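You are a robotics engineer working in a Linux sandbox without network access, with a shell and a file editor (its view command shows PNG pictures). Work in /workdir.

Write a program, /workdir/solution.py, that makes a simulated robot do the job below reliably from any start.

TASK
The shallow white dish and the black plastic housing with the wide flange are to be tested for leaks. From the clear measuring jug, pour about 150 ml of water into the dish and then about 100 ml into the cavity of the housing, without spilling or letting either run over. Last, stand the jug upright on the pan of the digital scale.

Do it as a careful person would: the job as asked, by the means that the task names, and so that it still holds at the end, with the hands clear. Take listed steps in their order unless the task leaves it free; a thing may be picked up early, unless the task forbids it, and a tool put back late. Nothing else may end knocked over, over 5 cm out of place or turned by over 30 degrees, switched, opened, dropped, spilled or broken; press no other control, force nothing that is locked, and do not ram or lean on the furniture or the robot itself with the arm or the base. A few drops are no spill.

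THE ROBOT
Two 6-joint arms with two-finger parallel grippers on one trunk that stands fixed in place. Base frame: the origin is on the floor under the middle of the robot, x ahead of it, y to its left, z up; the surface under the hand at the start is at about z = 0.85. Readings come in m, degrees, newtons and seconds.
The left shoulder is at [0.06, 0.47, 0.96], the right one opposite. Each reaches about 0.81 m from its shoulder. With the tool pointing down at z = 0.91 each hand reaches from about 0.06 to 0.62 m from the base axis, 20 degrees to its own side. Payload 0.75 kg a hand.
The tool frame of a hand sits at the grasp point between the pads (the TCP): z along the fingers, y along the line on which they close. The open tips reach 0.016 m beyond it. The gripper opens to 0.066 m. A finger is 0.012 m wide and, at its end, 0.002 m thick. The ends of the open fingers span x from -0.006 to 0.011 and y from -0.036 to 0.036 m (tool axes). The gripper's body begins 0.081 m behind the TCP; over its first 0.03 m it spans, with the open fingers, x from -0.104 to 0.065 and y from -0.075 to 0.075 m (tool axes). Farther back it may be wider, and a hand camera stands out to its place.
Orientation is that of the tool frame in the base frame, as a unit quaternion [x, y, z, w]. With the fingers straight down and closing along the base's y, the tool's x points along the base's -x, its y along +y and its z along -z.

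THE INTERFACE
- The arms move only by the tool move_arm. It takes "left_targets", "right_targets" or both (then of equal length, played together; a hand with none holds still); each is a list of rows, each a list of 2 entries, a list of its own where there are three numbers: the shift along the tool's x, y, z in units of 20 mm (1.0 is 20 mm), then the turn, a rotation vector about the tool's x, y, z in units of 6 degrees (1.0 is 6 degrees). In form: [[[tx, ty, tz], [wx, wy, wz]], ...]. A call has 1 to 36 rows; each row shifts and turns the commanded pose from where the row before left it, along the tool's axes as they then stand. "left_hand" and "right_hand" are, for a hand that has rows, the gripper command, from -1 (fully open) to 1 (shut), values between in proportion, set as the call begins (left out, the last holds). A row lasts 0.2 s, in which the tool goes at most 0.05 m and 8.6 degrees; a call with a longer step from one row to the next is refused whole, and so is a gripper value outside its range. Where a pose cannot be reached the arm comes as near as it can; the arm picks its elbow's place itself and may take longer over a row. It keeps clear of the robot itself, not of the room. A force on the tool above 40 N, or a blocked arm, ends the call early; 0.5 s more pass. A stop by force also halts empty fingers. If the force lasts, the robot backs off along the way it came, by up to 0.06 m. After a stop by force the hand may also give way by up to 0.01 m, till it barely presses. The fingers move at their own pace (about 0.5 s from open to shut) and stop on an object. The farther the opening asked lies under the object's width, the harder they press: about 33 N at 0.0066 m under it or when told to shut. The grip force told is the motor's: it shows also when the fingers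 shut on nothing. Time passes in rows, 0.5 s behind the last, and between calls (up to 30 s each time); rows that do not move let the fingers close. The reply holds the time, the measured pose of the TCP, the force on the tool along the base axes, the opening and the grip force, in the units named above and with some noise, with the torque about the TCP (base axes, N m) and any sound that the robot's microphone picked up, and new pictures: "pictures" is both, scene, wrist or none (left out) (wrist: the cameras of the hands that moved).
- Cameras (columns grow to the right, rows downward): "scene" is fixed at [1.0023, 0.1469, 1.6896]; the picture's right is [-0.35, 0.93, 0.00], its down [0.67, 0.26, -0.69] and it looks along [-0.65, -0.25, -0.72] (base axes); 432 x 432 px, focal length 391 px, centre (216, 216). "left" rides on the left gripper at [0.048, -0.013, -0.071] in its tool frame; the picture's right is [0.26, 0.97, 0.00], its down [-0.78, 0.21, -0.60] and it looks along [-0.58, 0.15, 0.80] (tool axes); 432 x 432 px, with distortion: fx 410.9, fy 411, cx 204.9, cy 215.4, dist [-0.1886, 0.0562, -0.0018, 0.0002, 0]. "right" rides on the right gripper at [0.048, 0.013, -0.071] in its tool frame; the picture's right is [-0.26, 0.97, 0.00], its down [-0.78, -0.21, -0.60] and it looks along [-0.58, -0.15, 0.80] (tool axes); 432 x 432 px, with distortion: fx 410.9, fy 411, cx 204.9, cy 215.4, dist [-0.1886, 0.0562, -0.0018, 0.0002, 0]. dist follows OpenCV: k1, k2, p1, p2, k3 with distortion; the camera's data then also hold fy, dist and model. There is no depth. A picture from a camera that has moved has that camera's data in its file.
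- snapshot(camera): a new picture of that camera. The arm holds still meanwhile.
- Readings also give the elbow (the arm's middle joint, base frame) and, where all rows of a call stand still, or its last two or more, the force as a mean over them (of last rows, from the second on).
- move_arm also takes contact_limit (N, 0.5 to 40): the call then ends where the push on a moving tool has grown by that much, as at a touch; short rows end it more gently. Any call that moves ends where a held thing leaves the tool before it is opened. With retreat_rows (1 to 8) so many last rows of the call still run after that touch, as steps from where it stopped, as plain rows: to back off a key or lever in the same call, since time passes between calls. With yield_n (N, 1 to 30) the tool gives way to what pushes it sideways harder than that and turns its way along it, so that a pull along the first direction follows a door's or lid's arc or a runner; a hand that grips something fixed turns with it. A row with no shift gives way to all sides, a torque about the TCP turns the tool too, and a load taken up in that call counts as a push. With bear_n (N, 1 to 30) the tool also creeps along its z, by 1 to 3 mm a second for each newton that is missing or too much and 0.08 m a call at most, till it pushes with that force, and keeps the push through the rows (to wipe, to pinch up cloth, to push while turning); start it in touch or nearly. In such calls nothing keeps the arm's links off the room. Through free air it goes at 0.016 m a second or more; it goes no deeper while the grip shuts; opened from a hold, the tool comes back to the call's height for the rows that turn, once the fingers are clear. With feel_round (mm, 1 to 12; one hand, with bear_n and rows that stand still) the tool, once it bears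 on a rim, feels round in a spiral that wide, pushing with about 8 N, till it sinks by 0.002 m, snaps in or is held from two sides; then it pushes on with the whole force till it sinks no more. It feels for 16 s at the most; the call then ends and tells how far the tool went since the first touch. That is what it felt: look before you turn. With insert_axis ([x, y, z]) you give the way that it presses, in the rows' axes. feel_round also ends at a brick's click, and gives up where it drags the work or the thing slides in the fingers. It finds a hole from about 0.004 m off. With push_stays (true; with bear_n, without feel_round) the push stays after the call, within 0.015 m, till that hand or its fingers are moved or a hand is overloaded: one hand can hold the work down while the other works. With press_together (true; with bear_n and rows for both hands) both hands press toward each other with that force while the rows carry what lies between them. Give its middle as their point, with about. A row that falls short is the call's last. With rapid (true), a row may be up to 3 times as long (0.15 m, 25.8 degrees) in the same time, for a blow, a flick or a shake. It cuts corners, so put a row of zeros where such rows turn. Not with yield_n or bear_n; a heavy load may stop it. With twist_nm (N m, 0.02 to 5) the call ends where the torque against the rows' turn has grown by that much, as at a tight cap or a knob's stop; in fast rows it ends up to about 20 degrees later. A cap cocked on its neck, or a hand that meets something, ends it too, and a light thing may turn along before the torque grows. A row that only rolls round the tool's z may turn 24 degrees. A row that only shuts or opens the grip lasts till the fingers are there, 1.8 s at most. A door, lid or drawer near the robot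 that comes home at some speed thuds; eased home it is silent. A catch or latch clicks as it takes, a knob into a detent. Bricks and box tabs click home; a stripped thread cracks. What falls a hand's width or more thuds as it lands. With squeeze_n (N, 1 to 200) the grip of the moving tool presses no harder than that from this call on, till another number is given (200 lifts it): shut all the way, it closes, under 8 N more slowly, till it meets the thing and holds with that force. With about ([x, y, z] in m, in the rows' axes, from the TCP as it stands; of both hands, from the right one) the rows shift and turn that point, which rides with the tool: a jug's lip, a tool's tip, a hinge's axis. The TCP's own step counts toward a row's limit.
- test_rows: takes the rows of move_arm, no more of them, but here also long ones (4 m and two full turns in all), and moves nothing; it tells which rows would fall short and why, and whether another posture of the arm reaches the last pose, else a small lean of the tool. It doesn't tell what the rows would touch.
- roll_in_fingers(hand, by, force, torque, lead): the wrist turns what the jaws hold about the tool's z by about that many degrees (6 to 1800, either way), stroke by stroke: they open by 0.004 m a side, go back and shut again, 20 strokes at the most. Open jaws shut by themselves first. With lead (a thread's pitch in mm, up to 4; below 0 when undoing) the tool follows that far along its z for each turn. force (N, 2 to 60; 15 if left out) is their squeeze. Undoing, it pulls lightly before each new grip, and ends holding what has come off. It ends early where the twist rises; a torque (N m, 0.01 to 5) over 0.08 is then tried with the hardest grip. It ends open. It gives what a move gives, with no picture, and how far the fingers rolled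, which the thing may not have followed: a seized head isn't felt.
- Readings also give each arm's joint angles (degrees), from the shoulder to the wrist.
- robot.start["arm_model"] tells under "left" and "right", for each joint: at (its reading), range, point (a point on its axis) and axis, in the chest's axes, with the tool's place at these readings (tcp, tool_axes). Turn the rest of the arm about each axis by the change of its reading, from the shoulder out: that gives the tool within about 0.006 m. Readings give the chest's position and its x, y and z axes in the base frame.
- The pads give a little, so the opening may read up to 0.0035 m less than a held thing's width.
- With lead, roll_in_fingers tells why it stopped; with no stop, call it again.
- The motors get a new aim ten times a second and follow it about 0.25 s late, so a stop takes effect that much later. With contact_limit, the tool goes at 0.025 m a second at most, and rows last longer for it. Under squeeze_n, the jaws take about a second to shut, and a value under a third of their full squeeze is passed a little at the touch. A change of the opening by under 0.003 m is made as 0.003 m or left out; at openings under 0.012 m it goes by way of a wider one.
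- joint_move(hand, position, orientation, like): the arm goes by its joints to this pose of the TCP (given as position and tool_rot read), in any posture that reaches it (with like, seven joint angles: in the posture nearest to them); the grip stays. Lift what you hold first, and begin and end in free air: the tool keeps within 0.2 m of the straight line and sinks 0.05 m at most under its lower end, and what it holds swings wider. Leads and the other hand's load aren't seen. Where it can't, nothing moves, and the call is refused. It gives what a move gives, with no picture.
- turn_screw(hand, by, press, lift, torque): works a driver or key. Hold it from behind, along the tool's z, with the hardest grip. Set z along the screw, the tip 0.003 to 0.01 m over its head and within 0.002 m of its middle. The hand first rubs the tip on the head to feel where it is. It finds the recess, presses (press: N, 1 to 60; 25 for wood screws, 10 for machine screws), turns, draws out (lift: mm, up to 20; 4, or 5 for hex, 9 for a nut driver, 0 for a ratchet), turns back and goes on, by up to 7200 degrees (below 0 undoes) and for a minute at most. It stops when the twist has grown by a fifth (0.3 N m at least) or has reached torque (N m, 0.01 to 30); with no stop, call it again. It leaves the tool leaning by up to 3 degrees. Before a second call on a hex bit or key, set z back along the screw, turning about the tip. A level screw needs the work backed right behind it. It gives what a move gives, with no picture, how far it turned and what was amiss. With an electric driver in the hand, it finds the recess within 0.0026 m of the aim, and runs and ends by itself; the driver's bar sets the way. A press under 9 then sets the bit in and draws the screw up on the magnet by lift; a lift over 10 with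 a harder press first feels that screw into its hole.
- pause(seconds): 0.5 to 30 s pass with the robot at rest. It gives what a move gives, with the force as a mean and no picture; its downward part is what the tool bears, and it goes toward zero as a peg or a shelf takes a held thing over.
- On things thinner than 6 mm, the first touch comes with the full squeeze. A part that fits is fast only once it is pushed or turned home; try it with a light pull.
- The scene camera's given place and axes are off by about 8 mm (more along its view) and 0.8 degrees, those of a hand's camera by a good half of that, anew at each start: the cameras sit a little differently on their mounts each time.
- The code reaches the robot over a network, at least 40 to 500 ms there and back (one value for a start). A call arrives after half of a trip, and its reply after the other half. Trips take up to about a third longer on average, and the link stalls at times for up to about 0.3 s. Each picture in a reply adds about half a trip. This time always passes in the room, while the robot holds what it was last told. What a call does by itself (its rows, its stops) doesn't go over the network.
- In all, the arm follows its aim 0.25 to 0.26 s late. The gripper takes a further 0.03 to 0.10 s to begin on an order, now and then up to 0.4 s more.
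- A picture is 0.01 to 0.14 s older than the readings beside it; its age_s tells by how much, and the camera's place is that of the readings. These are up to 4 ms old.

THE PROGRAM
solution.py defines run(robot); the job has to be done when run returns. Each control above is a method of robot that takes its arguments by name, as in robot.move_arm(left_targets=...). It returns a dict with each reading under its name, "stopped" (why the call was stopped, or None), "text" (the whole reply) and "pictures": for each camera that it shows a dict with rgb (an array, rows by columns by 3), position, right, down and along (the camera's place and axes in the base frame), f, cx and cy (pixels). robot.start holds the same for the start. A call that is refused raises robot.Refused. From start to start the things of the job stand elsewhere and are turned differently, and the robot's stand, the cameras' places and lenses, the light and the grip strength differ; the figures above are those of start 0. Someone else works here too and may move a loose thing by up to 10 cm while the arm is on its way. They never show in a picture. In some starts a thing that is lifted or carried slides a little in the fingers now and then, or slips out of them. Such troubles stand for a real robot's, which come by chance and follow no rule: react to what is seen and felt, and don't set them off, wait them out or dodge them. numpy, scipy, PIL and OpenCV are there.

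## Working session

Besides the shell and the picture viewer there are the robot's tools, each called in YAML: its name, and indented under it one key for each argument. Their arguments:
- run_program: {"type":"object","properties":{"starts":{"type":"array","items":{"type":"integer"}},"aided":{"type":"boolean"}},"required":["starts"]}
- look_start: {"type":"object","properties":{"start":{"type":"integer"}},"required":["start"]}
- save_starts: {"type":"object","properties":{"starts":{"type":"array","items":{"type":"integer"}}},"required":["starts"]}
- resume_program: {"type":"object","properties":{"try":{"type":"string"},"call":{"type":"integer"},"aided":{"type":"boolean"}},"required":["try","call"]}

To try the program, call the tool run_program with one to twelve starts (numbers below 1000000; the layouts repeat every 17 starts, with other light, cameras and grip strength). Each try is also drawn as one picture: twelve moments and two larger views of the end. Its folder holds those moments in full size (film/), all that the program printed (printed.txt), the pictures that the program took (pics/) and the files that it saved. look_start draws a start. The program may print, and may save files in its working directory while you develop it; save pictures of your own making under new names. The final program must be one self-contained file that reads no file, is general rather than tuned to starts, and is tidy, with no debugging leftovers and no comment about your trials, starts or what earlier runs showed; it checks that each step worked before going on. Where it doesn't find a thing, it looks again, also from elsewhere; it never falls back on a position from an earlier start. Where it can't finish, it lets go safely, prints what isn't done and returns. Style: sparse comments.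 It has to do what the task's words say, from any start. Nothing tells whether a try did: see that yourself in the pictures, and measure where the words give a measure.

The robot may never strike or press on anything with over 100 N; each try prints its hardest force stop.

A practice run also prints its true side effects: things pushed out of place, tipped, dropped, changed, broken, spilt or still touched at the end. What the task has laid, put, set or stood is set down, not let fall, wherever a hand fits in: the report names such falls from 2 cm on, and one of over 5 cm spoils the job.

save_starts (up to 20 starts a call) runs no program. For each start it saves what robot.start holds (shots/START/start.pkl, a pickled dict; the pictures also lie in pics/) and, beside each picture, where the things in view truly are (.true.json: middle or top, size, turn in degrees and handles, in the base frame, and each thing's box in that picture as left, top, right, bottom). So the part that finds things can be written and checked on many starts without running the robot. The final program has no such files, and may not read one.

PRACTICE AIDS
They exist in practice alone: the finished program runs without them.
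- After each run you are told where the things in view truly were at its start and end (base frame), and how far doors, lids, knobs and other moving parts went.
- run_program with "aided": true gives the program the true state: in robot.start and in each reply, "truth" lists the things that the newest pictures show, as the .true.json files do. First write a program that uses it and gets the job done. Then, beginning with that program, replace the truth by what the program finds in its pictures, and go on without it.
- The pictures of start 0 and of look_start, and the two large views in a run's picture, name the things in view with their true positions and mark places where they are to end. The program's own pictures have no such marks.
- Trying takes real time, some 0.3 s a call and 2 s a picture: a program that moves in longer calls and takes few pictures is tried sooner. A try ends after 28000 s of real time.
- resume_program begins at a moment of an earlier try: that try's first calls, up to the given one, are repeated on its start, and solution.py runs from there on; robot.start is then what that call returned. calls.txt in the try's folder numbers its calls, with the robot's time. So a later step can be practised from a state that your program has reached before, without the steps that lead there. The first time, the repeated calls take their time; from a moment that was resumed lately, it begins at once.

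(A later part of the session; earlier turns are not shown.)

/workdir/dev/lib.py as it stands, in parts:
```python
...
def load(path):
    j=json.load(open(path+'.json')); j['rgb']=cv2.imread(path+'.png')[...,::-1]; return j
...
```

```bash
cd /workdir && wc runs/009_start12/dbg.txt && cut -c1-200 runs/009_start12/dbg.txt | head -150
```

```text
  185  3300 17639 runs/009_start12/dbg.txt
  0   0.0    search scene jug q [0.81, 0.15, 0.15] seen 1.00 off [ -45.3 -212.4    5.3] rot [  -0.5   -0.1 -136.7]
  0   0.0    search scene scale q [0.98, 0.98, 0.98] seen 1.00 off [-161.7   19.5    4.7] rot [-0.1  0.3 -0. ]
  0   0.0    search scene dish q [0.95, 0.89, 0.43] seen 1.00 off [10.4 30.5 -6.1] rot [-0.2 -0.3 -3.4]
  0   0.0    search scene housing q [0.98, 0.98, 0.98] seen 1.00 off [-94.4 280.4   5.5] rot [  -0.1    0.1 -163.7]
  0   0.0 survey [('jug', array([-8.8, -7.4])), ('scale', array([-7.1, -7.2])), ('dish', array([-10.2,  -4.5])), ('housing', array([-3.9, -7.5]))]
  2   5.7    search right jug q [0.84, 0.56, 0.53] seen 0.82 off [13.  -6.4 -2.4] rot [ 1.4 -1.6 -9.9]
  2   5.7    water V 319.5 slope [ 0. -0.] sup [ 93.  75. 100.  83.]
  2   5.7 sight_jug (True, array([  4.6, -10.7]), 'z 844.7')
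  5   9.5    search right jug q [0.54] seen 0.29 off [-2.3  1.   3.9] rot [ 0.1 -0.7  0.1]
  6   9.5    search scene jug q [0.75] seen 1.00 off [-7.9  4.3  4.9] rot [ 0.  -0.3  9.9]
  6   9.5 align_scene (array([-14. ,   3.8,   0. ]), [('jug', array([  4.6, -10.7])), ('scale', array([  6.9, -10.9])), ('dish', array([ 3.7, -8.2])), ('housing', array([ 10.1, -11.3]))])
 10  19.6 pick ('right', -42, 15) read tilt 3.2 w 0.0028 | true tilt 3 yawerr -10 liperr [-0.2 -7.6 12.8] footerr [0.9 6.9 8.6]
 14  29.1    search left jug q [0.73, 0.46] seen 1.00 off [-11.3   7.9   1.8] rot [  0.9   2.1 -10.6]
 14  29.1    water V 330.8 slope [-0.  -0.8] sup [72. 93. 69. 96.]
 14  29.1 measure V=330.8 read tilt 0.4 w 0.0028 | true tilt 1 yawerr -10 liperr [ 4.9 11.1  7.8] footerr [-6.4  5.5  7.3]
 17  36.0    search scene dish q [0.74, 0.65, 0.64] seen 1.00 off [ -9.7   6.3 -12. ] rot [-0.3 -0.3 -3.1]
 17  36.0 sight_dish [ 3.7 -8.2] read tilt 51.2 w 0.0025 | true tilt 50 yawerr -15 liperr [15.4 18.   2.2] footerr [-17.1  -2.3  -1.1]
 20  48.3   TOP read tilt 64.7 w 0.0025 | true tilt 63 yawerr -20 liperr [24.  21.6  0.1] footerr [-28.8  -7.5  -4.5] mouth ahead/left [27.8 27.9] lipz 101 q [ 53.2  41.7  56.4 -72.8  86.2  56.2]
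 21  50.9 pour course 130 tilt 65.1
 24  57.2    search left jug q [0.74, 0.51] seen 1.00 off [-10.5   5.8  -2.3] rot [-0.9  3.8 -9.9]
 24  57.2    water V 255.5 slope [1.8 1.2] sup [74. 85. 76. 96.]
 24  57.2 measure V=255.5 read tilt 0.3 w 0.0025 | true tilt 3 yawerr -9 liperr [ 1.1 10.2  3.4] footerr [-9.4  4.6  3.1]
 27  64.2    search scene dish q [0.79, 0.71, 0.71] seen 1.00 off [ -8.3   5.2 -10.4] rot [-0.3 -0.3 -0.3]
 27  64.2 sight_dish [ 3.7 -8.2] read tilt 54.6 w 0.0025 | true tilt 51 yawerr -14 liperr [13.4 15.5  2.4] footerr [-17.2  -2.5  -7.4]
 32  78.7   TOP read tilt 68.1 w 0.0028 | true tilt 62 yawerr -17 liperr [23.  16.6  0. ] footerr [-27.3 -12.2 -17. ] mouth ahead/left [31.  23.3] lipz 103 q [ 54.3  41.8  57.5 -76.3  87.4  57.7]
 33  81.5 pour course 130 tilt 68.7
 36  87.9    search left jug q [0.44, 0.41] seen 1.00 off [ -3.8 -16.3 -38.9] rot [-1.3  0.2 -7.6]
 36  87.9    water V 80.5 slope [ 0.6 -2.4] sup [40. 50. 74. 11.]
 38  91.1    search left jug q [0.88, 0.87] seen 1.00 off [-10.1  10.3  -8.9] rot [ -3.2   5.2 -10.2]
 38  91.1    water V 256.3 slope [2.5 3.2] sup [87. 92. 97. 96.]
 38  91.1 measure V=256.3 read tilt 0.5 w 0.0025 | true tilt 5 yawerr -9 liperr [-0.8 10.1 -5.9] footerr [-11.3   5.3  -6.6]
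 41  98.2    search scene dish q [0.83, 0.72, 0.72] seen 1.00 off [-7.2  4.3 -8.9] rot [-0.3 -0.3 -6.5]
 41  98.2 sight_dish [ 3.7 -8.2] read tilt 54.7 w 0.0025 | true tilt 47 yawerr -14 liperr [16.8  6.1 -4. ] footerr [-15.6  -9.7 -25. ]
 44 112.0   TOP read tilt 71.5 w 0.0025 | true tilt 64 yawerr -20 liperr [28.5  9.1 -5.1] footerr [-23.2 -20.9 -26. ] mouth ahead/left [40.6 29.2] lipz 78 q [ 54.9  44.8  56.8 -79.1  88.7  58.3]
 45 115.0 pour course 130 tilt 71.8
 49 123.6    search left jug q [0.4, 0.28] seen 1.00 off [-2.1 22.7  1.5] rot [-0.8  4.8 -8. ]
 49 123.6    water V 243.3 slope [ 0.7 -9.1] sup [45. 20. 85. 27.]
 51 126.7    search left jug q [0.51, 0.43] seen 1.00 off [-13.1  -2.2 -37. ] rot [-1.7  3.4 -4.7]
 51 126.7    water V 224.3 slope [-1.7  0.3] sup [54. 44. 90. 17.]
 53 130.6    search left jug q [0.4, 0.31] seen 1.00 off [-5.2 12.3 -7.1] rot [-0.9  4.8 -7.6]
 53 130.6    water V 223.2 slope [4.3 5.3] sup [59. 92. 69. 88.]
 53 130.6 measure V=223.2 read tilt 0.3 w 0.0028 | true tilt 9 yawerr -9 liperr [ -4.3  11.5 -13.4] footerr [-14.1   6.3 -13.6]
 56 137.6    search scene dish q [0.84, 0.84, 0.76] seen 1.00 off [-7.8  4.4 -9.5] rot [-0.2 -0.4  2.9]
 56 137.6 sight_dish [ 3.7 -8.2] read tilt 56.6 w 0.0028 | true tilt 49 yawerr -14 liperr [16.8  6.  -3.9] footerr [-15.8 -10.9 -24.7]
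 61 153.8   TOP read tilt 72.9 w 0.0025 | true tilt 65 yawerr -19 liperr [31.4 10.1 -4.3] footerr [-26.  -22.5 -26.3] mouth ahead/left [37.3 30.9] lipz 89 q [ 55.6  43.7  57.7 -80.6  89.2  58.7]
 62 156.8 pour course 130 tilt 74.0
 66 165.3    search left jug q [0.79, 0.78] seen 1.00 off [ -9.9   9.2 -25.8] rot [ -4.    5.4 -10.2]
 66 165.3    water V 213.0 slope [2.7 2.9] sup [ 79.  96.  93. 100.]
 66 165.3 measure V=213.0 read tilt 0.3 w 0.0028 | true tilt 6 yawerr -10 liperr [ -1.2  12.6 -20. ] footerr [-12.7   6.9 -20.4]
 69 172.2    search scene dish q [0.88, 0.79, 0.78] seen 1.00 off [-7.3  3.8 -8.6] rot [-0.2 -0.4  0.9]
 69 172.2 sight_dish [ 3.7 -8.2] read tilt 57.1 w 0.0025 | true tilt 48 yawerr -14 liperr [ 18.9  -0.5 -10.4] footerr [-13.5 -16.  -35.5]
 74 189.0   TOP read tilt 74.9 w 0.0025 | true tilt 65 yawerr -19 liperr [34.7  2.4 -8.1] footerr [-21.8 -30.8 -35.5] mouth ahead/left [46.9 35.4] lipz 74 q [ 55.7  45.4  57.6 -82.4  89.7  59.8]
 75 192.2 pour course 130 tilt 75.7
 78 198.5    search left jug q [0.37, 0.33] seen 1.00 off [ -8.6  16.5 -20.6] rot [-2.5  3.5 -4.3]
 78 198.5    water V 206.7 slope [3.4 6.5] sup [ 80.  35. 100.  25.]
 78 198.5 measure V=206.7 read tilt 0.6 w 0.0025 | true tilt 12 yawerr -11 liperr [ -8.7  13.8 -25.7] footerr [-18.9   8.3 -25.8]
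 81 205.5    search scene dish q [0.88, 0.79, 0.78] seen 1.00 off [-7.4  3.8 -8.8] rot [-0.2 -0.4 -1.8]
 81 205.5 sight_dish [ 3.7 -8.2] read tilt 57.3 w 0.0025 | true tilt 49 yawerr -14 liperr [ 20.4  -0.  -12.2] footerr [-14.1 -17.3 -35.2]
 84 220.5   TOP read tilt 76.5 w 0.0025 | true tilt 67 yawerr -22 liperr [32.2  1.5 -8.2] footerr [-20.8 -31.1 -34.5] mouth ahead/left [48.  32.2] lipz 59 q [ 56.   47.7  56.7 -83.4  90.7  59.7]
 85 223.7 pour course 130 tilt 76.8
 88 229.9    search left jug q [0.8, 0.38] seen 1.00 off [-10.4   9.3 -31.4] rot [ -7.6   8.  -10. ]
 88 229.9    water V 184.5 slope [5.5 8.8] sup [ 79.  96. 100.  96.]
 88 229.9 measure V=184.5 read tilt 0.6 w 0.0025 | true tilt 11 yawerr -11 liperr [ -7.5  13.  -25.3] footerr [-18.    7.7 -25.7]
 92 240.1    down 5.0 of 10.0 foot 863.3 [0.819, 0.999]
 93 241.5    down 0.8 of 7.0 foot 863.2 [0.819, 0.998]
 94 242.9    down 1.1 of 7.0 foot 863.0 [0.819, 0.996]
 95 244.3    down 2.5 of 7.0 foot 861.4 [0.82, 0.992]
 96 245.6 STOPPED stopped in row 3 (right hand): the force on the tool passed its limit at 44 N (the readings are from after the stop); the commanded pose is now the measured one 
right_elbow: [0.0591, -0.365, 1.2471]
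right joints allow a turn about the tool's z of: [70.0, -270.0]
chest position: [0.0, -0.0, 0.9601]
chest axes: [[1.0, 0.0, 0.0], [0.0, 1.0, 0.0], [0.0, 0.0, 1.0]]
stops so far: 1, the hardest at 44 N
stopped in row 3 (right hand): the force on the tool passed its limit at 44 N (the readings are from after the stop); the commanded pose is now the measured one
 96 245.6 lower FAILED the right arm was stopped (stopped in row 3 (right hand): the force on the tool passed its limit at 44 N (the readings are from after the stop); the commanded pose is now the me
 99 249.8    search scene housing q [0.98, 0.98, 0.42] seen 1.00 off [-85.3 279.8   1.3] rot [   0.2    0.1 -161.4]
 99 249.8 find ('housing', array([ 10. , -11.1]))
102 256.9    down 6.4 of 10.0 foot 859.5 [0.823, 0.992]
103 258.3    down 0.7 of 7.0 foot 859.4 [0.822, 0.992]
104 259.7    down 0.6 of 7.0 foot 859.5 [0.822, 0.99]
105 261.1    down 1.0 of 7.0 foot 859.3 [0.823, 0.987]
106 262.5 STOPPED stopped in row 3 (right hand): the force on the tool passed its limit at 42 N (the readings are from after the stop); the commanded pose is now the measured one 
right_elbow: [0.0591, -0.3631, 1.247]
right joints allow a turn about the tool's z of: [70.0, -270.0]
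chest position: [0.0, -0.0, 0.9601]
chest axes: [[1.0, 0.0, 0.0], [0.0, 1.0, 0.0], [0.0, 0.0, 1.0]]
stops so far: 2, the hardest at 44 N
stopped in row 3 (right hand): the force on the tool passed its limit at 42 N (the readings are from after the stop); the commanded pose is now the measured one
106 262.5 lower FAILED the right arm was stopped (stopped in row 3 (right hand): the force on the tool passed its limit at 42 N (the readings are from after the stop); the commanded pose is now the me
109 266.7    search scene housing q [0.99, 0.99, 0.99] seen 1.00 off [-85.3 280.    1.2] rot [   0.2   -0.1 -161.4]
109 266.7 find ('housing', array([ 10., -11.]))
111 271.8    down 10.7 of 10.8 foot 860.8 [0.83, 0.99]
112 273.2    down 2.8 of 10.0 foot 858.7 [0.827, 0.988]
113 274.5    down 0.4 of 7.0 foot 859.1 [0.826, 0.987]
114 275.9    down 0.4 of 7.0 foot 859.4 [0.826, 0.987]
115 277.3    down 0.5 of 7.0 foot 859.7 [0.826, 0.985]
116 278.7    down 1.6 of 7.0 foot 858.5 [0.825, 0.983]
117 280.1 STOPPED stopped in row 3 (right hand): the force on the tool passed its limit at 43 N (the readings are from after the stop); the commanded pose is now the measured one 
right_elbow: [0.0601, -0.3679, 1.248]
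right joints allow a turn about the tool's z of: [70.0, -270.0]
chest position: [0.0, -0.0, 0.9601]
chest axes: [[1.0, 0.0, 0.0], [0.0, 1.0, 0.0], [0.0, 0.0, 1.0]]
stops so far: 3, the hardest at 44 N
stopped in row 3 (right hand): the force on the tool passed its limit at 43 N (the readings are from after the stop); the commanded pose is now the measured one
117 280.1 lower FAILED the right arm was stopped (stopped in row 3 (right hand): the force on the tool passed its limit at 43 N (the readings are from after the stop); the commanded pose is now the me
120 284.2    search scene housing q [0.97, 0.97, 0.44] seen 1.00 off [-83.8 278.9   2.5] rot [   0.2    0.2 -162.7]
120 284.2 find ('housing', array([ 10.1, -11. ]))
123 291.0    down 8.1 of 10.0 foot 857.7 [0.827, 0.987]
124 292.4    down 0.8 of 7.0 foot 857.4 [0.827, 0.985]
125 293.8    down 0.9 of 7.0 foot 857.2 [0.826, 0.984]
126 295.2    down 1.5 of 7.0 foot 856.3 [0.826, 0.982]
127 296.6    down 1.5 of 7.0 foot 855.4 [0.825, 0.982]
128 297.9 STOPPED stopped in row 3 (right hand): the force on the tool passed its limit at 43 N (the readings are from after the stop); the commanded pose is now the measured one ]
right_elbow: [0.06, -0.3611, 1.2462]
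right joints allow a turn about the tool's z of: [70.0, -270.0]
chest position: [0.0, -0.0, 0.9601]
chest axes: [[1.0, 0.0, 0.0], [0.0, 1.0, 0.0], [0.0, 0.0, 1.0]]
stops so far: 4, the hardest at 44 N
stopped in row 3 (right hand): the force on the tool passed its limit at 43 N (the readings are from after the stop); the commanded pose is now the measured one
128 297.9 lower FAILED the right arm was stopped (stopped in row 3 (right hand): the force on the tool passed its limit at 43 N (the readings are from after the stop); the commanded pose is now the me
131 302.4    search scene housing q [0.99, 0.99, 0.44] seen 1.00 off [-83.7 278.8   2.6] rot [   0.2    0.1 -162. ]
131 302.4 find ('housing', array([ 10.2, -11.1]))
134 309.2    down 9.9 of 10.0 foot 855.2 [0.829, 0.987]
135 310.6    down 2.3 of 7.0 foot 853.2 [0.827, 0.985]
135 310.6 lower foot 20.2 read tilt 0.9 w 0.0025 | true tilt 3 yawerr -11 liperr [  1.4  15.  -20.1] footerr [-10.    4.8 -19.2]
137 315.0 release [14.  -5.8]
140 322.6    search left jug q [0.97, 0.55, 0.45] seen 1.00 off [-16.7  11.8  -5.9] rot [  0.1   1.2 -11. ]
140 322.6    water V 182.1 slope [-0.  0.] sup [ 97. 100.  97. 100.]
140 322.6 sight_jug (True, array([-1.5,  4.2]), 'z 829.4')
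143 326.9    search left jug q [0.51] seen 0.29 off [1.  4.  1.4] rot [-0.2 -0.2 -0. ]
144 326.9    search scene jug q [0.73] seen 1.00 off [ -5.4 -11.6   2.7] rot [-0.1 -0.3  1.2]
144 326.9 align_scene (array([-10.4, -10.4,   0. ]), [('scale', array([3.3, 3.2])), ('dish', array([0.1, 5.9])), ('housing', array([6.6, 3. ])), ('jug', array([-1.5,  4.2]))])
148 336.8 pick ('left', 42, 0) read tilt 2.2 w 0.0039 | true tilt 2 yawerr 0 liperr [-1.8 -0.1  2.9] footerr [-1.2 -5.6  5.3]
152 347.3    search right jug q [0.82, 0.53] seen 1.00 off [-5.1 -2.4 -3.1] rot [-2.4  1.   1. ]
152 347.3    water V 167.3 slope [ 0.1 -2. ] sup [82. 81. 93. 92.]
152 347.3 measure V=167.3 read tilt 0.2 w 0.0039 | true tilt 1 yawerr -1 liperr [-6.7 -3.9  9.2] footerr [-5.5 -4.7  9.3]
156 359.1    search right housing q [0.97, 0.97, 0.96] seen 1.00 off [  4.2 -17.6  -5.4] rot [ 0.3  2.2 -3.8]
156 359.1    search right jug q [0.21, 0.16, 0.14] seen 0.78 off [-38.9  64.2   9.7] rot [  8.    1.6 -11.5]
159 371.1    search right housing q [0.95, 0.95, 0.95] seen 1.00 off [  1.4 -14.5 -12. ] rot [-1.5  0.9 -9.6]
159 371.1    search right jug q [0.41, 0.27, 0.24] seen 1.00 off [-10.7  33.6 -37.5] rot [  4.4  -2.1 -14.1]
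162 383.9    search right housing q [0.95, 0.94, 0.6] seen 1.00 off [  5.9 -16.1   1.6] rot [-1.1  4.4 -3.2]
162 383.9    search right jug q [0.58, 0.37, 0.23] seen 1.00 off [ 4.1 -7.2 -3.6] rot [ 1.3 -0.1  0.8]
162 383.9 sight_housing [ 9.4 -2.5] z 5 read tilt 59.4 w 0.0039 | true tilt 57 yawerr -2 liperr [-11.7  -6.1   3.2] footerr [ -8.9 -10.6  -3.4]
166 398.1   TOP read tilt 72.3 w 0.0037 | true tilt 70 yawerr -1 liperr [-12.5  -8.8   4.2] footerr [ -9.2 -11.6  -2.2] mouth ahead/left [10.3 -7.6] lipz 132 q [-50.4   2.8 108.3  71.4  79.8 -61.8]
167 400.6 pour course 220 tilt 72.6
170 412.8    down 5.6 of 5.1 foot 877.8 [0.876, 1.037]
171 412.8    search right jug q [0.87, 0.54] seen 1.00 off [-1.7 -2.4 -5.6] rot [0.4 3.7 2.3]
171 412.8    water V 129.5 slope [ 3.8 -4.6] sup [87. 85. 72. 94.]
171 412.8 measure V=129.5 read tilt 0.3 w 0.0037 | true tilt 4 yawerr 2 liperr [-5.6 -6.6  5.9] footerr [-7.  -4.7  6.2]
175 425.0    search right housing q [0.91, 0.91, 0.63] seen 1.00 off [  2.8 -12.3  -5.9] rot [1.6 3.5 7. ]
```

```bash
cd /workdir && cut -c1-220 runs/009_start12/dbg.txt | tail -n +151; cat runs/009_start12/printed.txt | cut -c1-150
```

```text
175 425.0    search right jug q [0.58, 0.42, 0.25] seen 1.00 off [ 8.  -6.  -2.8] rot [2.7 2.8 9.3]
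175 425.0 sight_housing [-1.8  3.5] z 0 read tilt 61.5 w 0.0028 | true tilt 57 yawerr 13 liperr [  7.3 -22.5   8.6] footerr [-18.3   1.1  -4. ]
180 441.8   TOP read tilt 76.0 w 0.0028 | true tilt 71 yawerr 18 liperr [ 21.9 -34.1   7.4] footerr [-32.8   9.6  -6.4] mouth ahead/left [ -4.4 -38.4] lipz 139 q [-53.5   0.2 112.9  74.3  83.3 -67.1]
181 444.6 pour course 220 tilt 76.8
185 455.9    search right jug q [0.8, 0.5] seen 1.00 off [ 2.3 -1.  -7. ] rot [1.5 6.  8.3]
185 455.9    water V 118.5 slope [ 5.  -5.9] sup [79. 89. 74. 98.]
185 455.9 measure V=118.5 read tilt 0.4 w 0.0028 | true tilt 7 yawerr 8 liperr [  1.3 -10.7   4.5] footerr [-6.1 -5.   4.9]
189 468.1    search right housing q [0.92, 0.6, 0.58] seen 1.00 off [ 13.2 -17.2  -0.5] rot [1.7 3.9 7.6]
189 468.1    search right jug q [0.62, 0.4, 0.37] seen 1.00 off [ 8.8 -6.  -0.5] rot [2.6 2.9 9.5]
189 468.1 sight_housing [-3.6  4.9] z -2 read tilt 62.0 w 0.0028 | true tilt 57 yawerr 14 liperr [  9.2 -23.4  11. ] footerr [-17.1  -0.   -2.9]
191 472.3    down 4.8 of 5.1 foot 985.8 [0.916, 1.15]
193 485.1   TOP read tilt 79.6 w 0.0028 | true tilt 74 yawerr 26 liperr [ 18.  -35.8   7.1] footerr [-31.9   8.   -8.3] mouth ahead/left [ -5.3 -33.3] lipz 120 q [-55.1   2.9 115.   77.2  85.2 -70. ]
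194 488.4 pour course 220 tilt 80.4
197 499.7    down 7.6 of 5.1 foot 875.5 [0.867, 1.037]
198 499.7    search right jug q [0.78, 0.54] seen 1.00 off [ 2.5 -0.7 -6.9] rot [1.5 6.  8.2]
198 499.7    water V 83.3 slope [ 5.8 -6.9] sup [ 78.  93.  86. 100.]
198 499.7 measure V=83.3 read tilt 0.4 w 0.0028 | true tilt 7 yawerr 7 liperr [-0.2 -9.4  4.1] footerr [-6.3 -4.7  4.5]
202 513.5    search right housing q [0.9, 0.9, 0.76] seen 1.00 off [  8.6 -14.1  -6.8] rot [0.6 2.3 3.3]
202 513.5    search right jug q [0.37, 0.28, 0.27] seen 1.00 off [ -0.4  14.9 -20.2] rot [ 4.9  2.  -7.6]
205 525.1    search right housing q [0.9, 0.7, 0.56] seen 1.00 off [ 14.6 -19.8   3.1] rot [-1.7  3.7 -7.5]
205 525.1    search right jug q [0.55, 0.31, 0.28] seen 1.00 off [ 7.3 -6.1 -3.9] rot [2.6 3.  8.6]
205 525.1 sight_housing [-0.9  4.5] z 3 read tilt 64.6 w 0.0028 | true tilt 60 yawerr 13 liperr [  7.  -22.9   6.4] footerr [-19.4   1.7  -6.3]
208 540.1   TOP read tilt 81.3 w 0.0028 | true tilt 76 yawerr 28 liperr [ 21.  -36.1   6. ] footerr [-35.2  10.3  -8.4] mouth ahead/left [ -2.1 -39.8] lipz 123 q [-54.9   3.3 114.5  78.6  86.1 -70.1]
209 543.1 pour course 220 tilt 81.6
213 554.4    search right jug q [0.77, 0.5] seen 1.00 off [ 2.4 -0.8 -7.1] rot [1.6 6.  8.2]
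213 554.4    water V 62.3 slope [ 3.8 -6.5] sup [ 77.  88.  83. 100.]
213 554.4 measure V=62.3 read tilt 0.5 w 0.0028 | true tilt 7 yawerr 8 liperr [  1.5 -10.    5.1] footerr [-5.8 -6.   4.9]
217 565.7    down 9.1 of 10.0 foot 885.5 [0.876, 1.037]
218 567.1    down 7.4 of 7.0 foot 878.1 [0.869, 1.03]
219 568.5    down 6.0 of 7.0 foot 872.2 [0.863, 1.024]
220 569.9    down 1.1 of 7.0 foot 871.6 [0.863, 1.023]
220 569.9 lower foot 3.6 read tilt 0.6 w 0.0025 | true tilt 4 yawerr 7 liperr [  4.  -10.3  -0.8] footerr [-4.3 -3.7 -0.6]
222 574.7 release [9.1 5.8]
224 578.1    search scene jug q [0.85] seen 1.00 off [-8.4  0.5 -0.1] rot [0.  0.2 3.4]
224 578.1 on_pan True
dish: 146 ml
again: the right arm was stopped (stopped in row 3 (right hand): the force on the tool passed its limit at 44 N (the readings are from after the stop)
again: the right arm was stopped (stopped in row 3 (right hand): the force on the tool passed its limit at 42 N (the readings are from after the stop)
again: the right arm was stopped (stopped in row 3 (right hand): the force on the tool passed its limit at 43 N (the readings are from after the stop)
again: the right arm was stopped (stopped in row 3 (right hand): the force on the tool passed its limit at 43 N (the readings are from after the stop)
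housing: 105 ml
Done.
```

View /workdir/runs/009_start12/film.png

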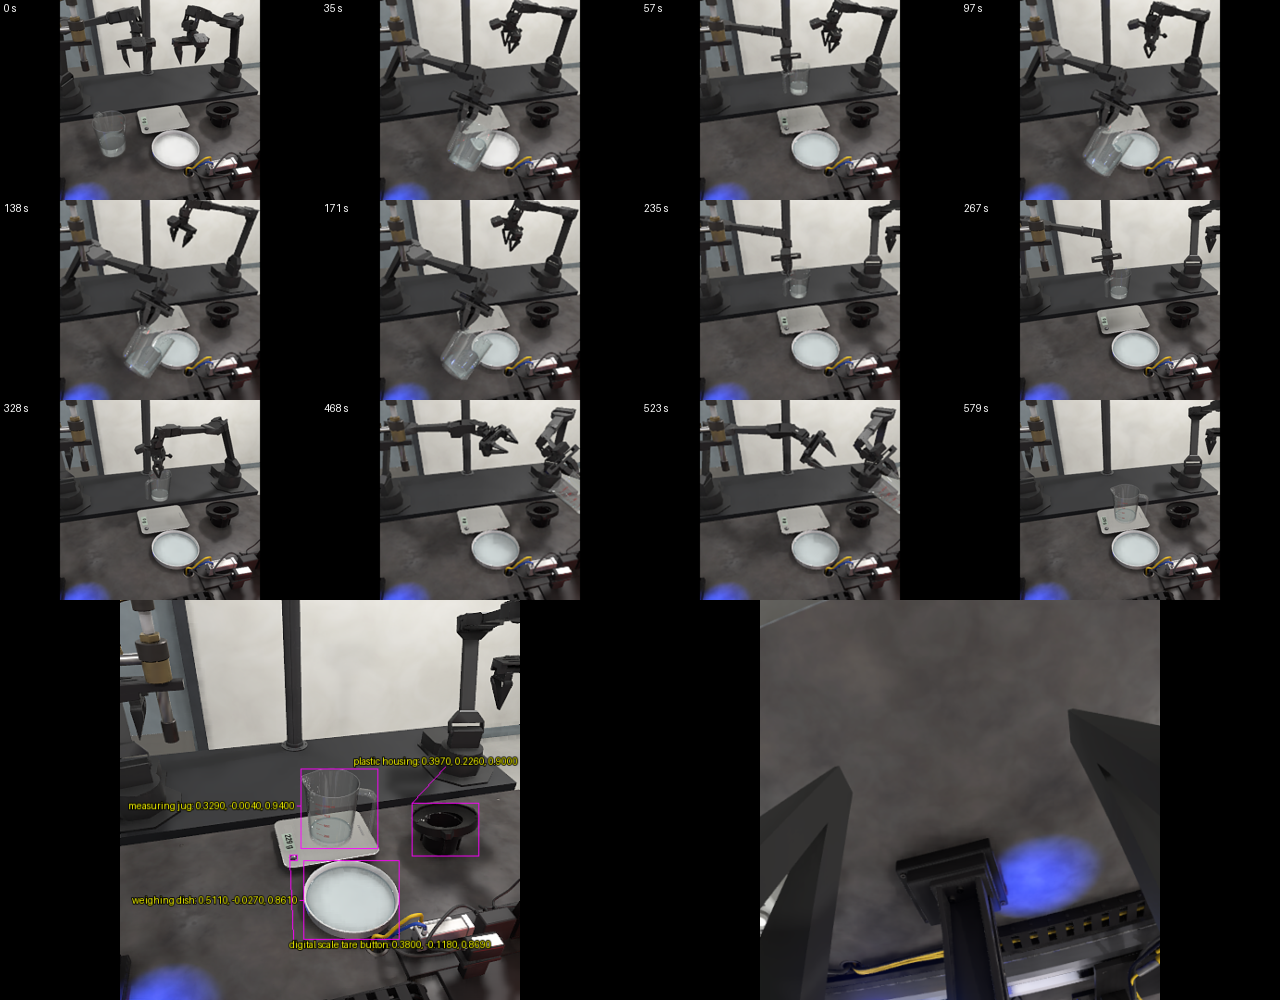

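```bash
cd /workdir && grep -E "pick|measure|TOP|sight_dish|water" runs/009_start5/dbg.txt | cut -c1-175 | head -70; python3 - <<'E'
import pickle
EV=pickle.load(open('/workdir/runs/009_start12/log.pkl','rb'))
e=[e for e in EV if e['call']=='move_arm' and e['n']==180][0]
T=e['truth']; T=T['things'] if isinstance(T,dict) else T
for t in T: print(t)
E
```

```text
  3   9.9    water V 343.4 slope [0. 0.] sup [ 92.   0. 100.  50.]
 11  23.2 pick ('right', 42, 15) read tilt 3.1 w 0.0036 | true tilt 3 yawerr -10 liperr [9.2 0.6 6.6] footerr [3.5 5.2 4.5]
 16  39.3    water V 306.0 slope [-1.7 -8.8] sup [38. 64. 86.  8.]
 18  42.2    water V 244.8 slope [-1.8 -1.1] sup [42. 35. 26. 29.]
 20  47.3    water V 347.4 slope [-3.8  1.7] sup [63. 89. 93. 95.]
 20  47.3 measure V=347.4 read tilt 0.2 w 0.0027 | true tilt 4 yawerr -11 liperr [ 2.2 -3.7 -4. ] footerr [-5.6  7.4 -4.1]
 23  54.0 sight_dish [-2.   5.4] read tilt 50.7 w 0.0027 | true tilt 51 yawerr -18 liperr [-30.1  -4.1  -2.3] footerr [17.2 13.6 -1.5]
 28  68.4   TOP read tilt 63.5 w 0.0027 | true tilt 64 yawerr -25 liperr [-30.2  -4.5  -1.2] footerr [19.6 14.1  0.2] mouth ahead/left [25.6 50.5] lipz 123 q [ 26.1  33.7  66.
 33  81.9    water V 247.4 slope [ 2.9 -1.4] sup [ 78.  89.  79. 100.]
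 33  81.9 measure V=247.4 read tilt 0.4 w 0.0027 | true tilt 5 yawerr -12 liperr [ 8.4 -6.4 -9.2] footerr [-0.8  5.6 -9. ]
 36  88.7 sight_dish [-2.   5.4] read tilt 55.0 w 0.0027 | true tilt 49 yawerr -17 liperr [-33.   -6.2   2.5] footerr [ 14.3   8.5 -13.9]
 41 101.7   TOP read tilt 66.0 w 0.0027 | true tilt 60 yawerr -24 liperr [-32.5  -7.8   3.1] footerr [ 15.3  10.5 -13.7] mouth ahead/left [24.  55.3] lipz 118 q [ 25.5  34.5  
 45 110.3    water V 238.7 slope [ 7. -2.] sup [89. 89. 64. 67.]
 45 110.3 measure V=238.7 read tilt 0.3 w 0.0027 | true tilt 11 yawerr -12 liperr [ 16.7  -6.1 -15.9] footerr [  7.4   6.  -15.6]
 48 117.3 sight_dish [-2.   5.4] read tilt 55.7 w 0.0027 | true tilt 48 yawerr -16 liperr [-34.5  -6.8   0.9] footerr [ 12.6   6.5 -20.1]
 53 131.6   TOP read tilt 68.0 w 0.0027 | true tilt 59 yawerr -24 liperr [-33.2  -9.2   4.6] footerr [ 14.1   9.  -20.7] mouth ahead/left [22.5 56.5] lipz 116 q [ 24.9  34.7  
 57 140.4    water V 240.0 slope [ 8.  -3.8] sup [86. 85. 59. 71.]
 57 140.4 measure V=240.0 read tilt 0.4 w 0.0027 | true tilt 12 yawerr -11 liperr [ 17.2  -5.  -20.6] footerr [  8.2   5.9 -20.1]
 60 147.2 sight_dish [-2.   5.4] read tilt 55.8 w 0.0027 | true tilt 47 yawerr -16 liperr [-33.   -5.7  -0.3] footerr [ 11.5   6.2 -24.3]
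 65 161.7   TOP read tilt 70.1 w 0.0027 | true tilt 61 yawerr -24 liperr [-37.2  -7.3   2.8] footerr [ 13.7  13.  -22.5] mouth ahead/left [26.6 62.1] lipz 101 q [ 24.6  36.2  
 69 170.7    water V 241.8 slope [ 6.6 -3. ] sup [87. 88. 73. 58.]
 69 170.7 measure V=241.8 read tilt 0.3 w 0.0027 | true tilt 12 yawerr -11 liperr [ 17.4  -5.6 -20.1] footerr [  8.7   6.3 -20. ]
 72 177.4 sight_dish [-2.   5.4] read tilt 55.7 w 0.0027 | true tilt 45 yawerr -14 liperr [-33.8  -6.4  -0.6] footerr [  6.    2.6 -29.6]
 77 192.7   TOP read tilt 71.6 w 0.0027 | true tilt 59 yawerr -21 liperr [-39.7 -10.1   3.6] footerr [ 11.   10.2 -31.8] mouth ahead/left [22.9 65.6] lipz 88 q [ 24.1  37.7  6
 81 201.9    water V 172.6 slope [-0.4 -2. ] sup [38. 43. 62. 13.]
 83 204.9    water V 168.8 slope [0.2 0.1] sup [51. 52. 75. 22.]
 85 210.1    water V 174.1 slope [ 4.9 -0.6] sup [27. 40. 43. 21.]
 85 210.1 measure FAILED the water level could not be read
 93 226.3    water V 154.0 slope [1.5 3. ] sup [39. 30. 35. 29.]
 95 229.2    water V 193.7 slope [ 8.2 -2.4] sup [53. 30. 75. 48.]
 97 234.3    water V 197.4 slope [-5.4  1.6] sup [32. 55. 62. 14.]
 97 234.3 measure FAILED the water level could not be read
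104 249.5    water V 272.4 slope [-4.4  0.7] sup [43. 31. 40. 27.]
106 252.4    water V 395.6 slope [-1.3 -0.9] sup [40. 29. 31. 42.]
108 257.6    water V 47.1 slope [0.4 1. ] sup [38. 21. 55. 36.]
108 257.6 measure FAILED the water level could not be read
115 272.9    water V 264.4 slope [-0.5 -0.9] sup [40. 18. 37. 43.]
117 275.8    water V 142.6 slope [4.8 2.5] sup [48. 52. 63. 45.]
119 280.9    water V 107.7 slope [-0.7  0.2] sup [38. 43. 54. 20.]
119 280.9 measure FAILED the water level could not be read
126 296.7    water V 200.2 slope [-0.6  3.6] sup [49. 25. 67. 35.]
128 299.6    water V 314.5 slope [2.6 0.4] sup [49. 41. 72. 38.]
130 304.7    water V 163.8 slope [-0.5 -4.7] sup [29. 53. 58. 33.]
130 304.7 measure FAILED the water level could not be read
137 320.3    water V 247.3 slope [ 8.6 -4.6] sup [89. 81. 72. 79.]
137 320.3 measure V=247.3 read tilt 0.8 w 0.0027 | true tilt 12 yawerr -12 liperr [ 19.2  -7.5 -28.1] footerr [  9.9   6.5 -28.4]
140 326.8 sight_dish [-3.2  5.4] read tilt 55.4 w 0.0027 | true tilt 47 yawerr -16 liperr [-37.   -7.2  -6.1] footerr [  5.2  12.8 -29.2]
142 336.1   TOP read tilt 63.8 w 0.0027 | true tilt 54 yawerr -20 liperr [-38.2  -7.7  -1.6] footerr [  5.6  15.9 -29. ] mouth ahead/left [36.8 58.7] lipz 97 q [ 25.1  39.7  6
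146 344.1    water V 288.2 slope [-3.8 -7.9] sup [52. 36. 80. 21.]
148 347.0    water V 233.7 slope [ 8.3 -8.8] sup [40. 85. 48. 82.]
150 352.1    water V 250.1 slope [-2.9 -2.8] sup [43. 30. 39. 31.]
150 352.1 measure FAILED the water level could not be read
164 376.1 STOPPED stopped in row 3 (right hand): the force on the tool passed its limit at 40 N (the readings are from after the stop); the commanded pose is now the measured 
stopped in row 3 (right hand): the force on the tool passed its limit at 40 N (the readings are from after the stop); the commanded pose is now the measured one
164 376.1 lower FAILED the right arm was stopped (stopped in row 3 (right hand): the force on the tool passed its limit at 40 N (the readings are from after the stop); the com
{'name': 'measuring jug', 'centre': [0.461, 0.3, 1.047], 'size': [0.173, 0.12, 0.145], 'yaw': 66.0, 'tilt': 71, 'foot_top_z': [0.933, 1.16], 'handles': [[0.467, 0.322, 1.124]]}
{'name': 'weighing dish', 'centre': [0.511, -0.027, 0.861], 'size': [0.188, 0.183, 0.022], 'yaw': -90.0, 'tilt': 0, 'foot_top_z': [0.85, 0.872]}
{'name': 'plastic housing', 'centre': [0.397, 0.226, 0.9], 'size': [0.161, 0.144, 0.1], 'yaw': 156.0, 'tilt': 0, 'foot_top_z': [0.85, 0.95]}
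{'name': 'digital scale pan', 'top': [0.325, -0.014, 0.868], 'size': [0.146, 0.14], 'yaw': 0.0}
{'name': 'digital scale', 'centre': [0.325, -0.032, 0.859], 'size': [0.17, 0.22, 0.018], 'yaw': 0.0, 'tilt': 0, 'foot_top_z': [0.85, 0.868]}
{'name': 'bezel ring', 'centre': [0.772, 0.262, 0.961], 'size': [0.171, 0.168, 0.03], 'yaw': -90.0, 'tilt': 0, 'foot_top_z': [0.946, 0.976]}
{'name': 'digital scale tare button', 'centre': [0.38, -0.118, 0.869], 'handles': [[0.38, -0.118, 0.871]], 'moves': 'slides', 'axis': [0.0, 0.0, -1.0], 'now': -0.0, 'shut_open': [0.0, 0.002]}
{'name': 'round part', 'centre': [0.349, 0.691, 0.884], 'size': [0.157, 0.15, 0.06], 'yaw': -150.0, 'tilt': 0, 'foot_top_z': [0.854, 0.914]}
{'name': 'round part', 'centre': [0.516, 0.691, 0.884], 'size': [0.157, 0.15, 0.06], 'yaw': -160.0, 'tilt': 0, 'foot_top_z': [0.854, 0.914]}
```

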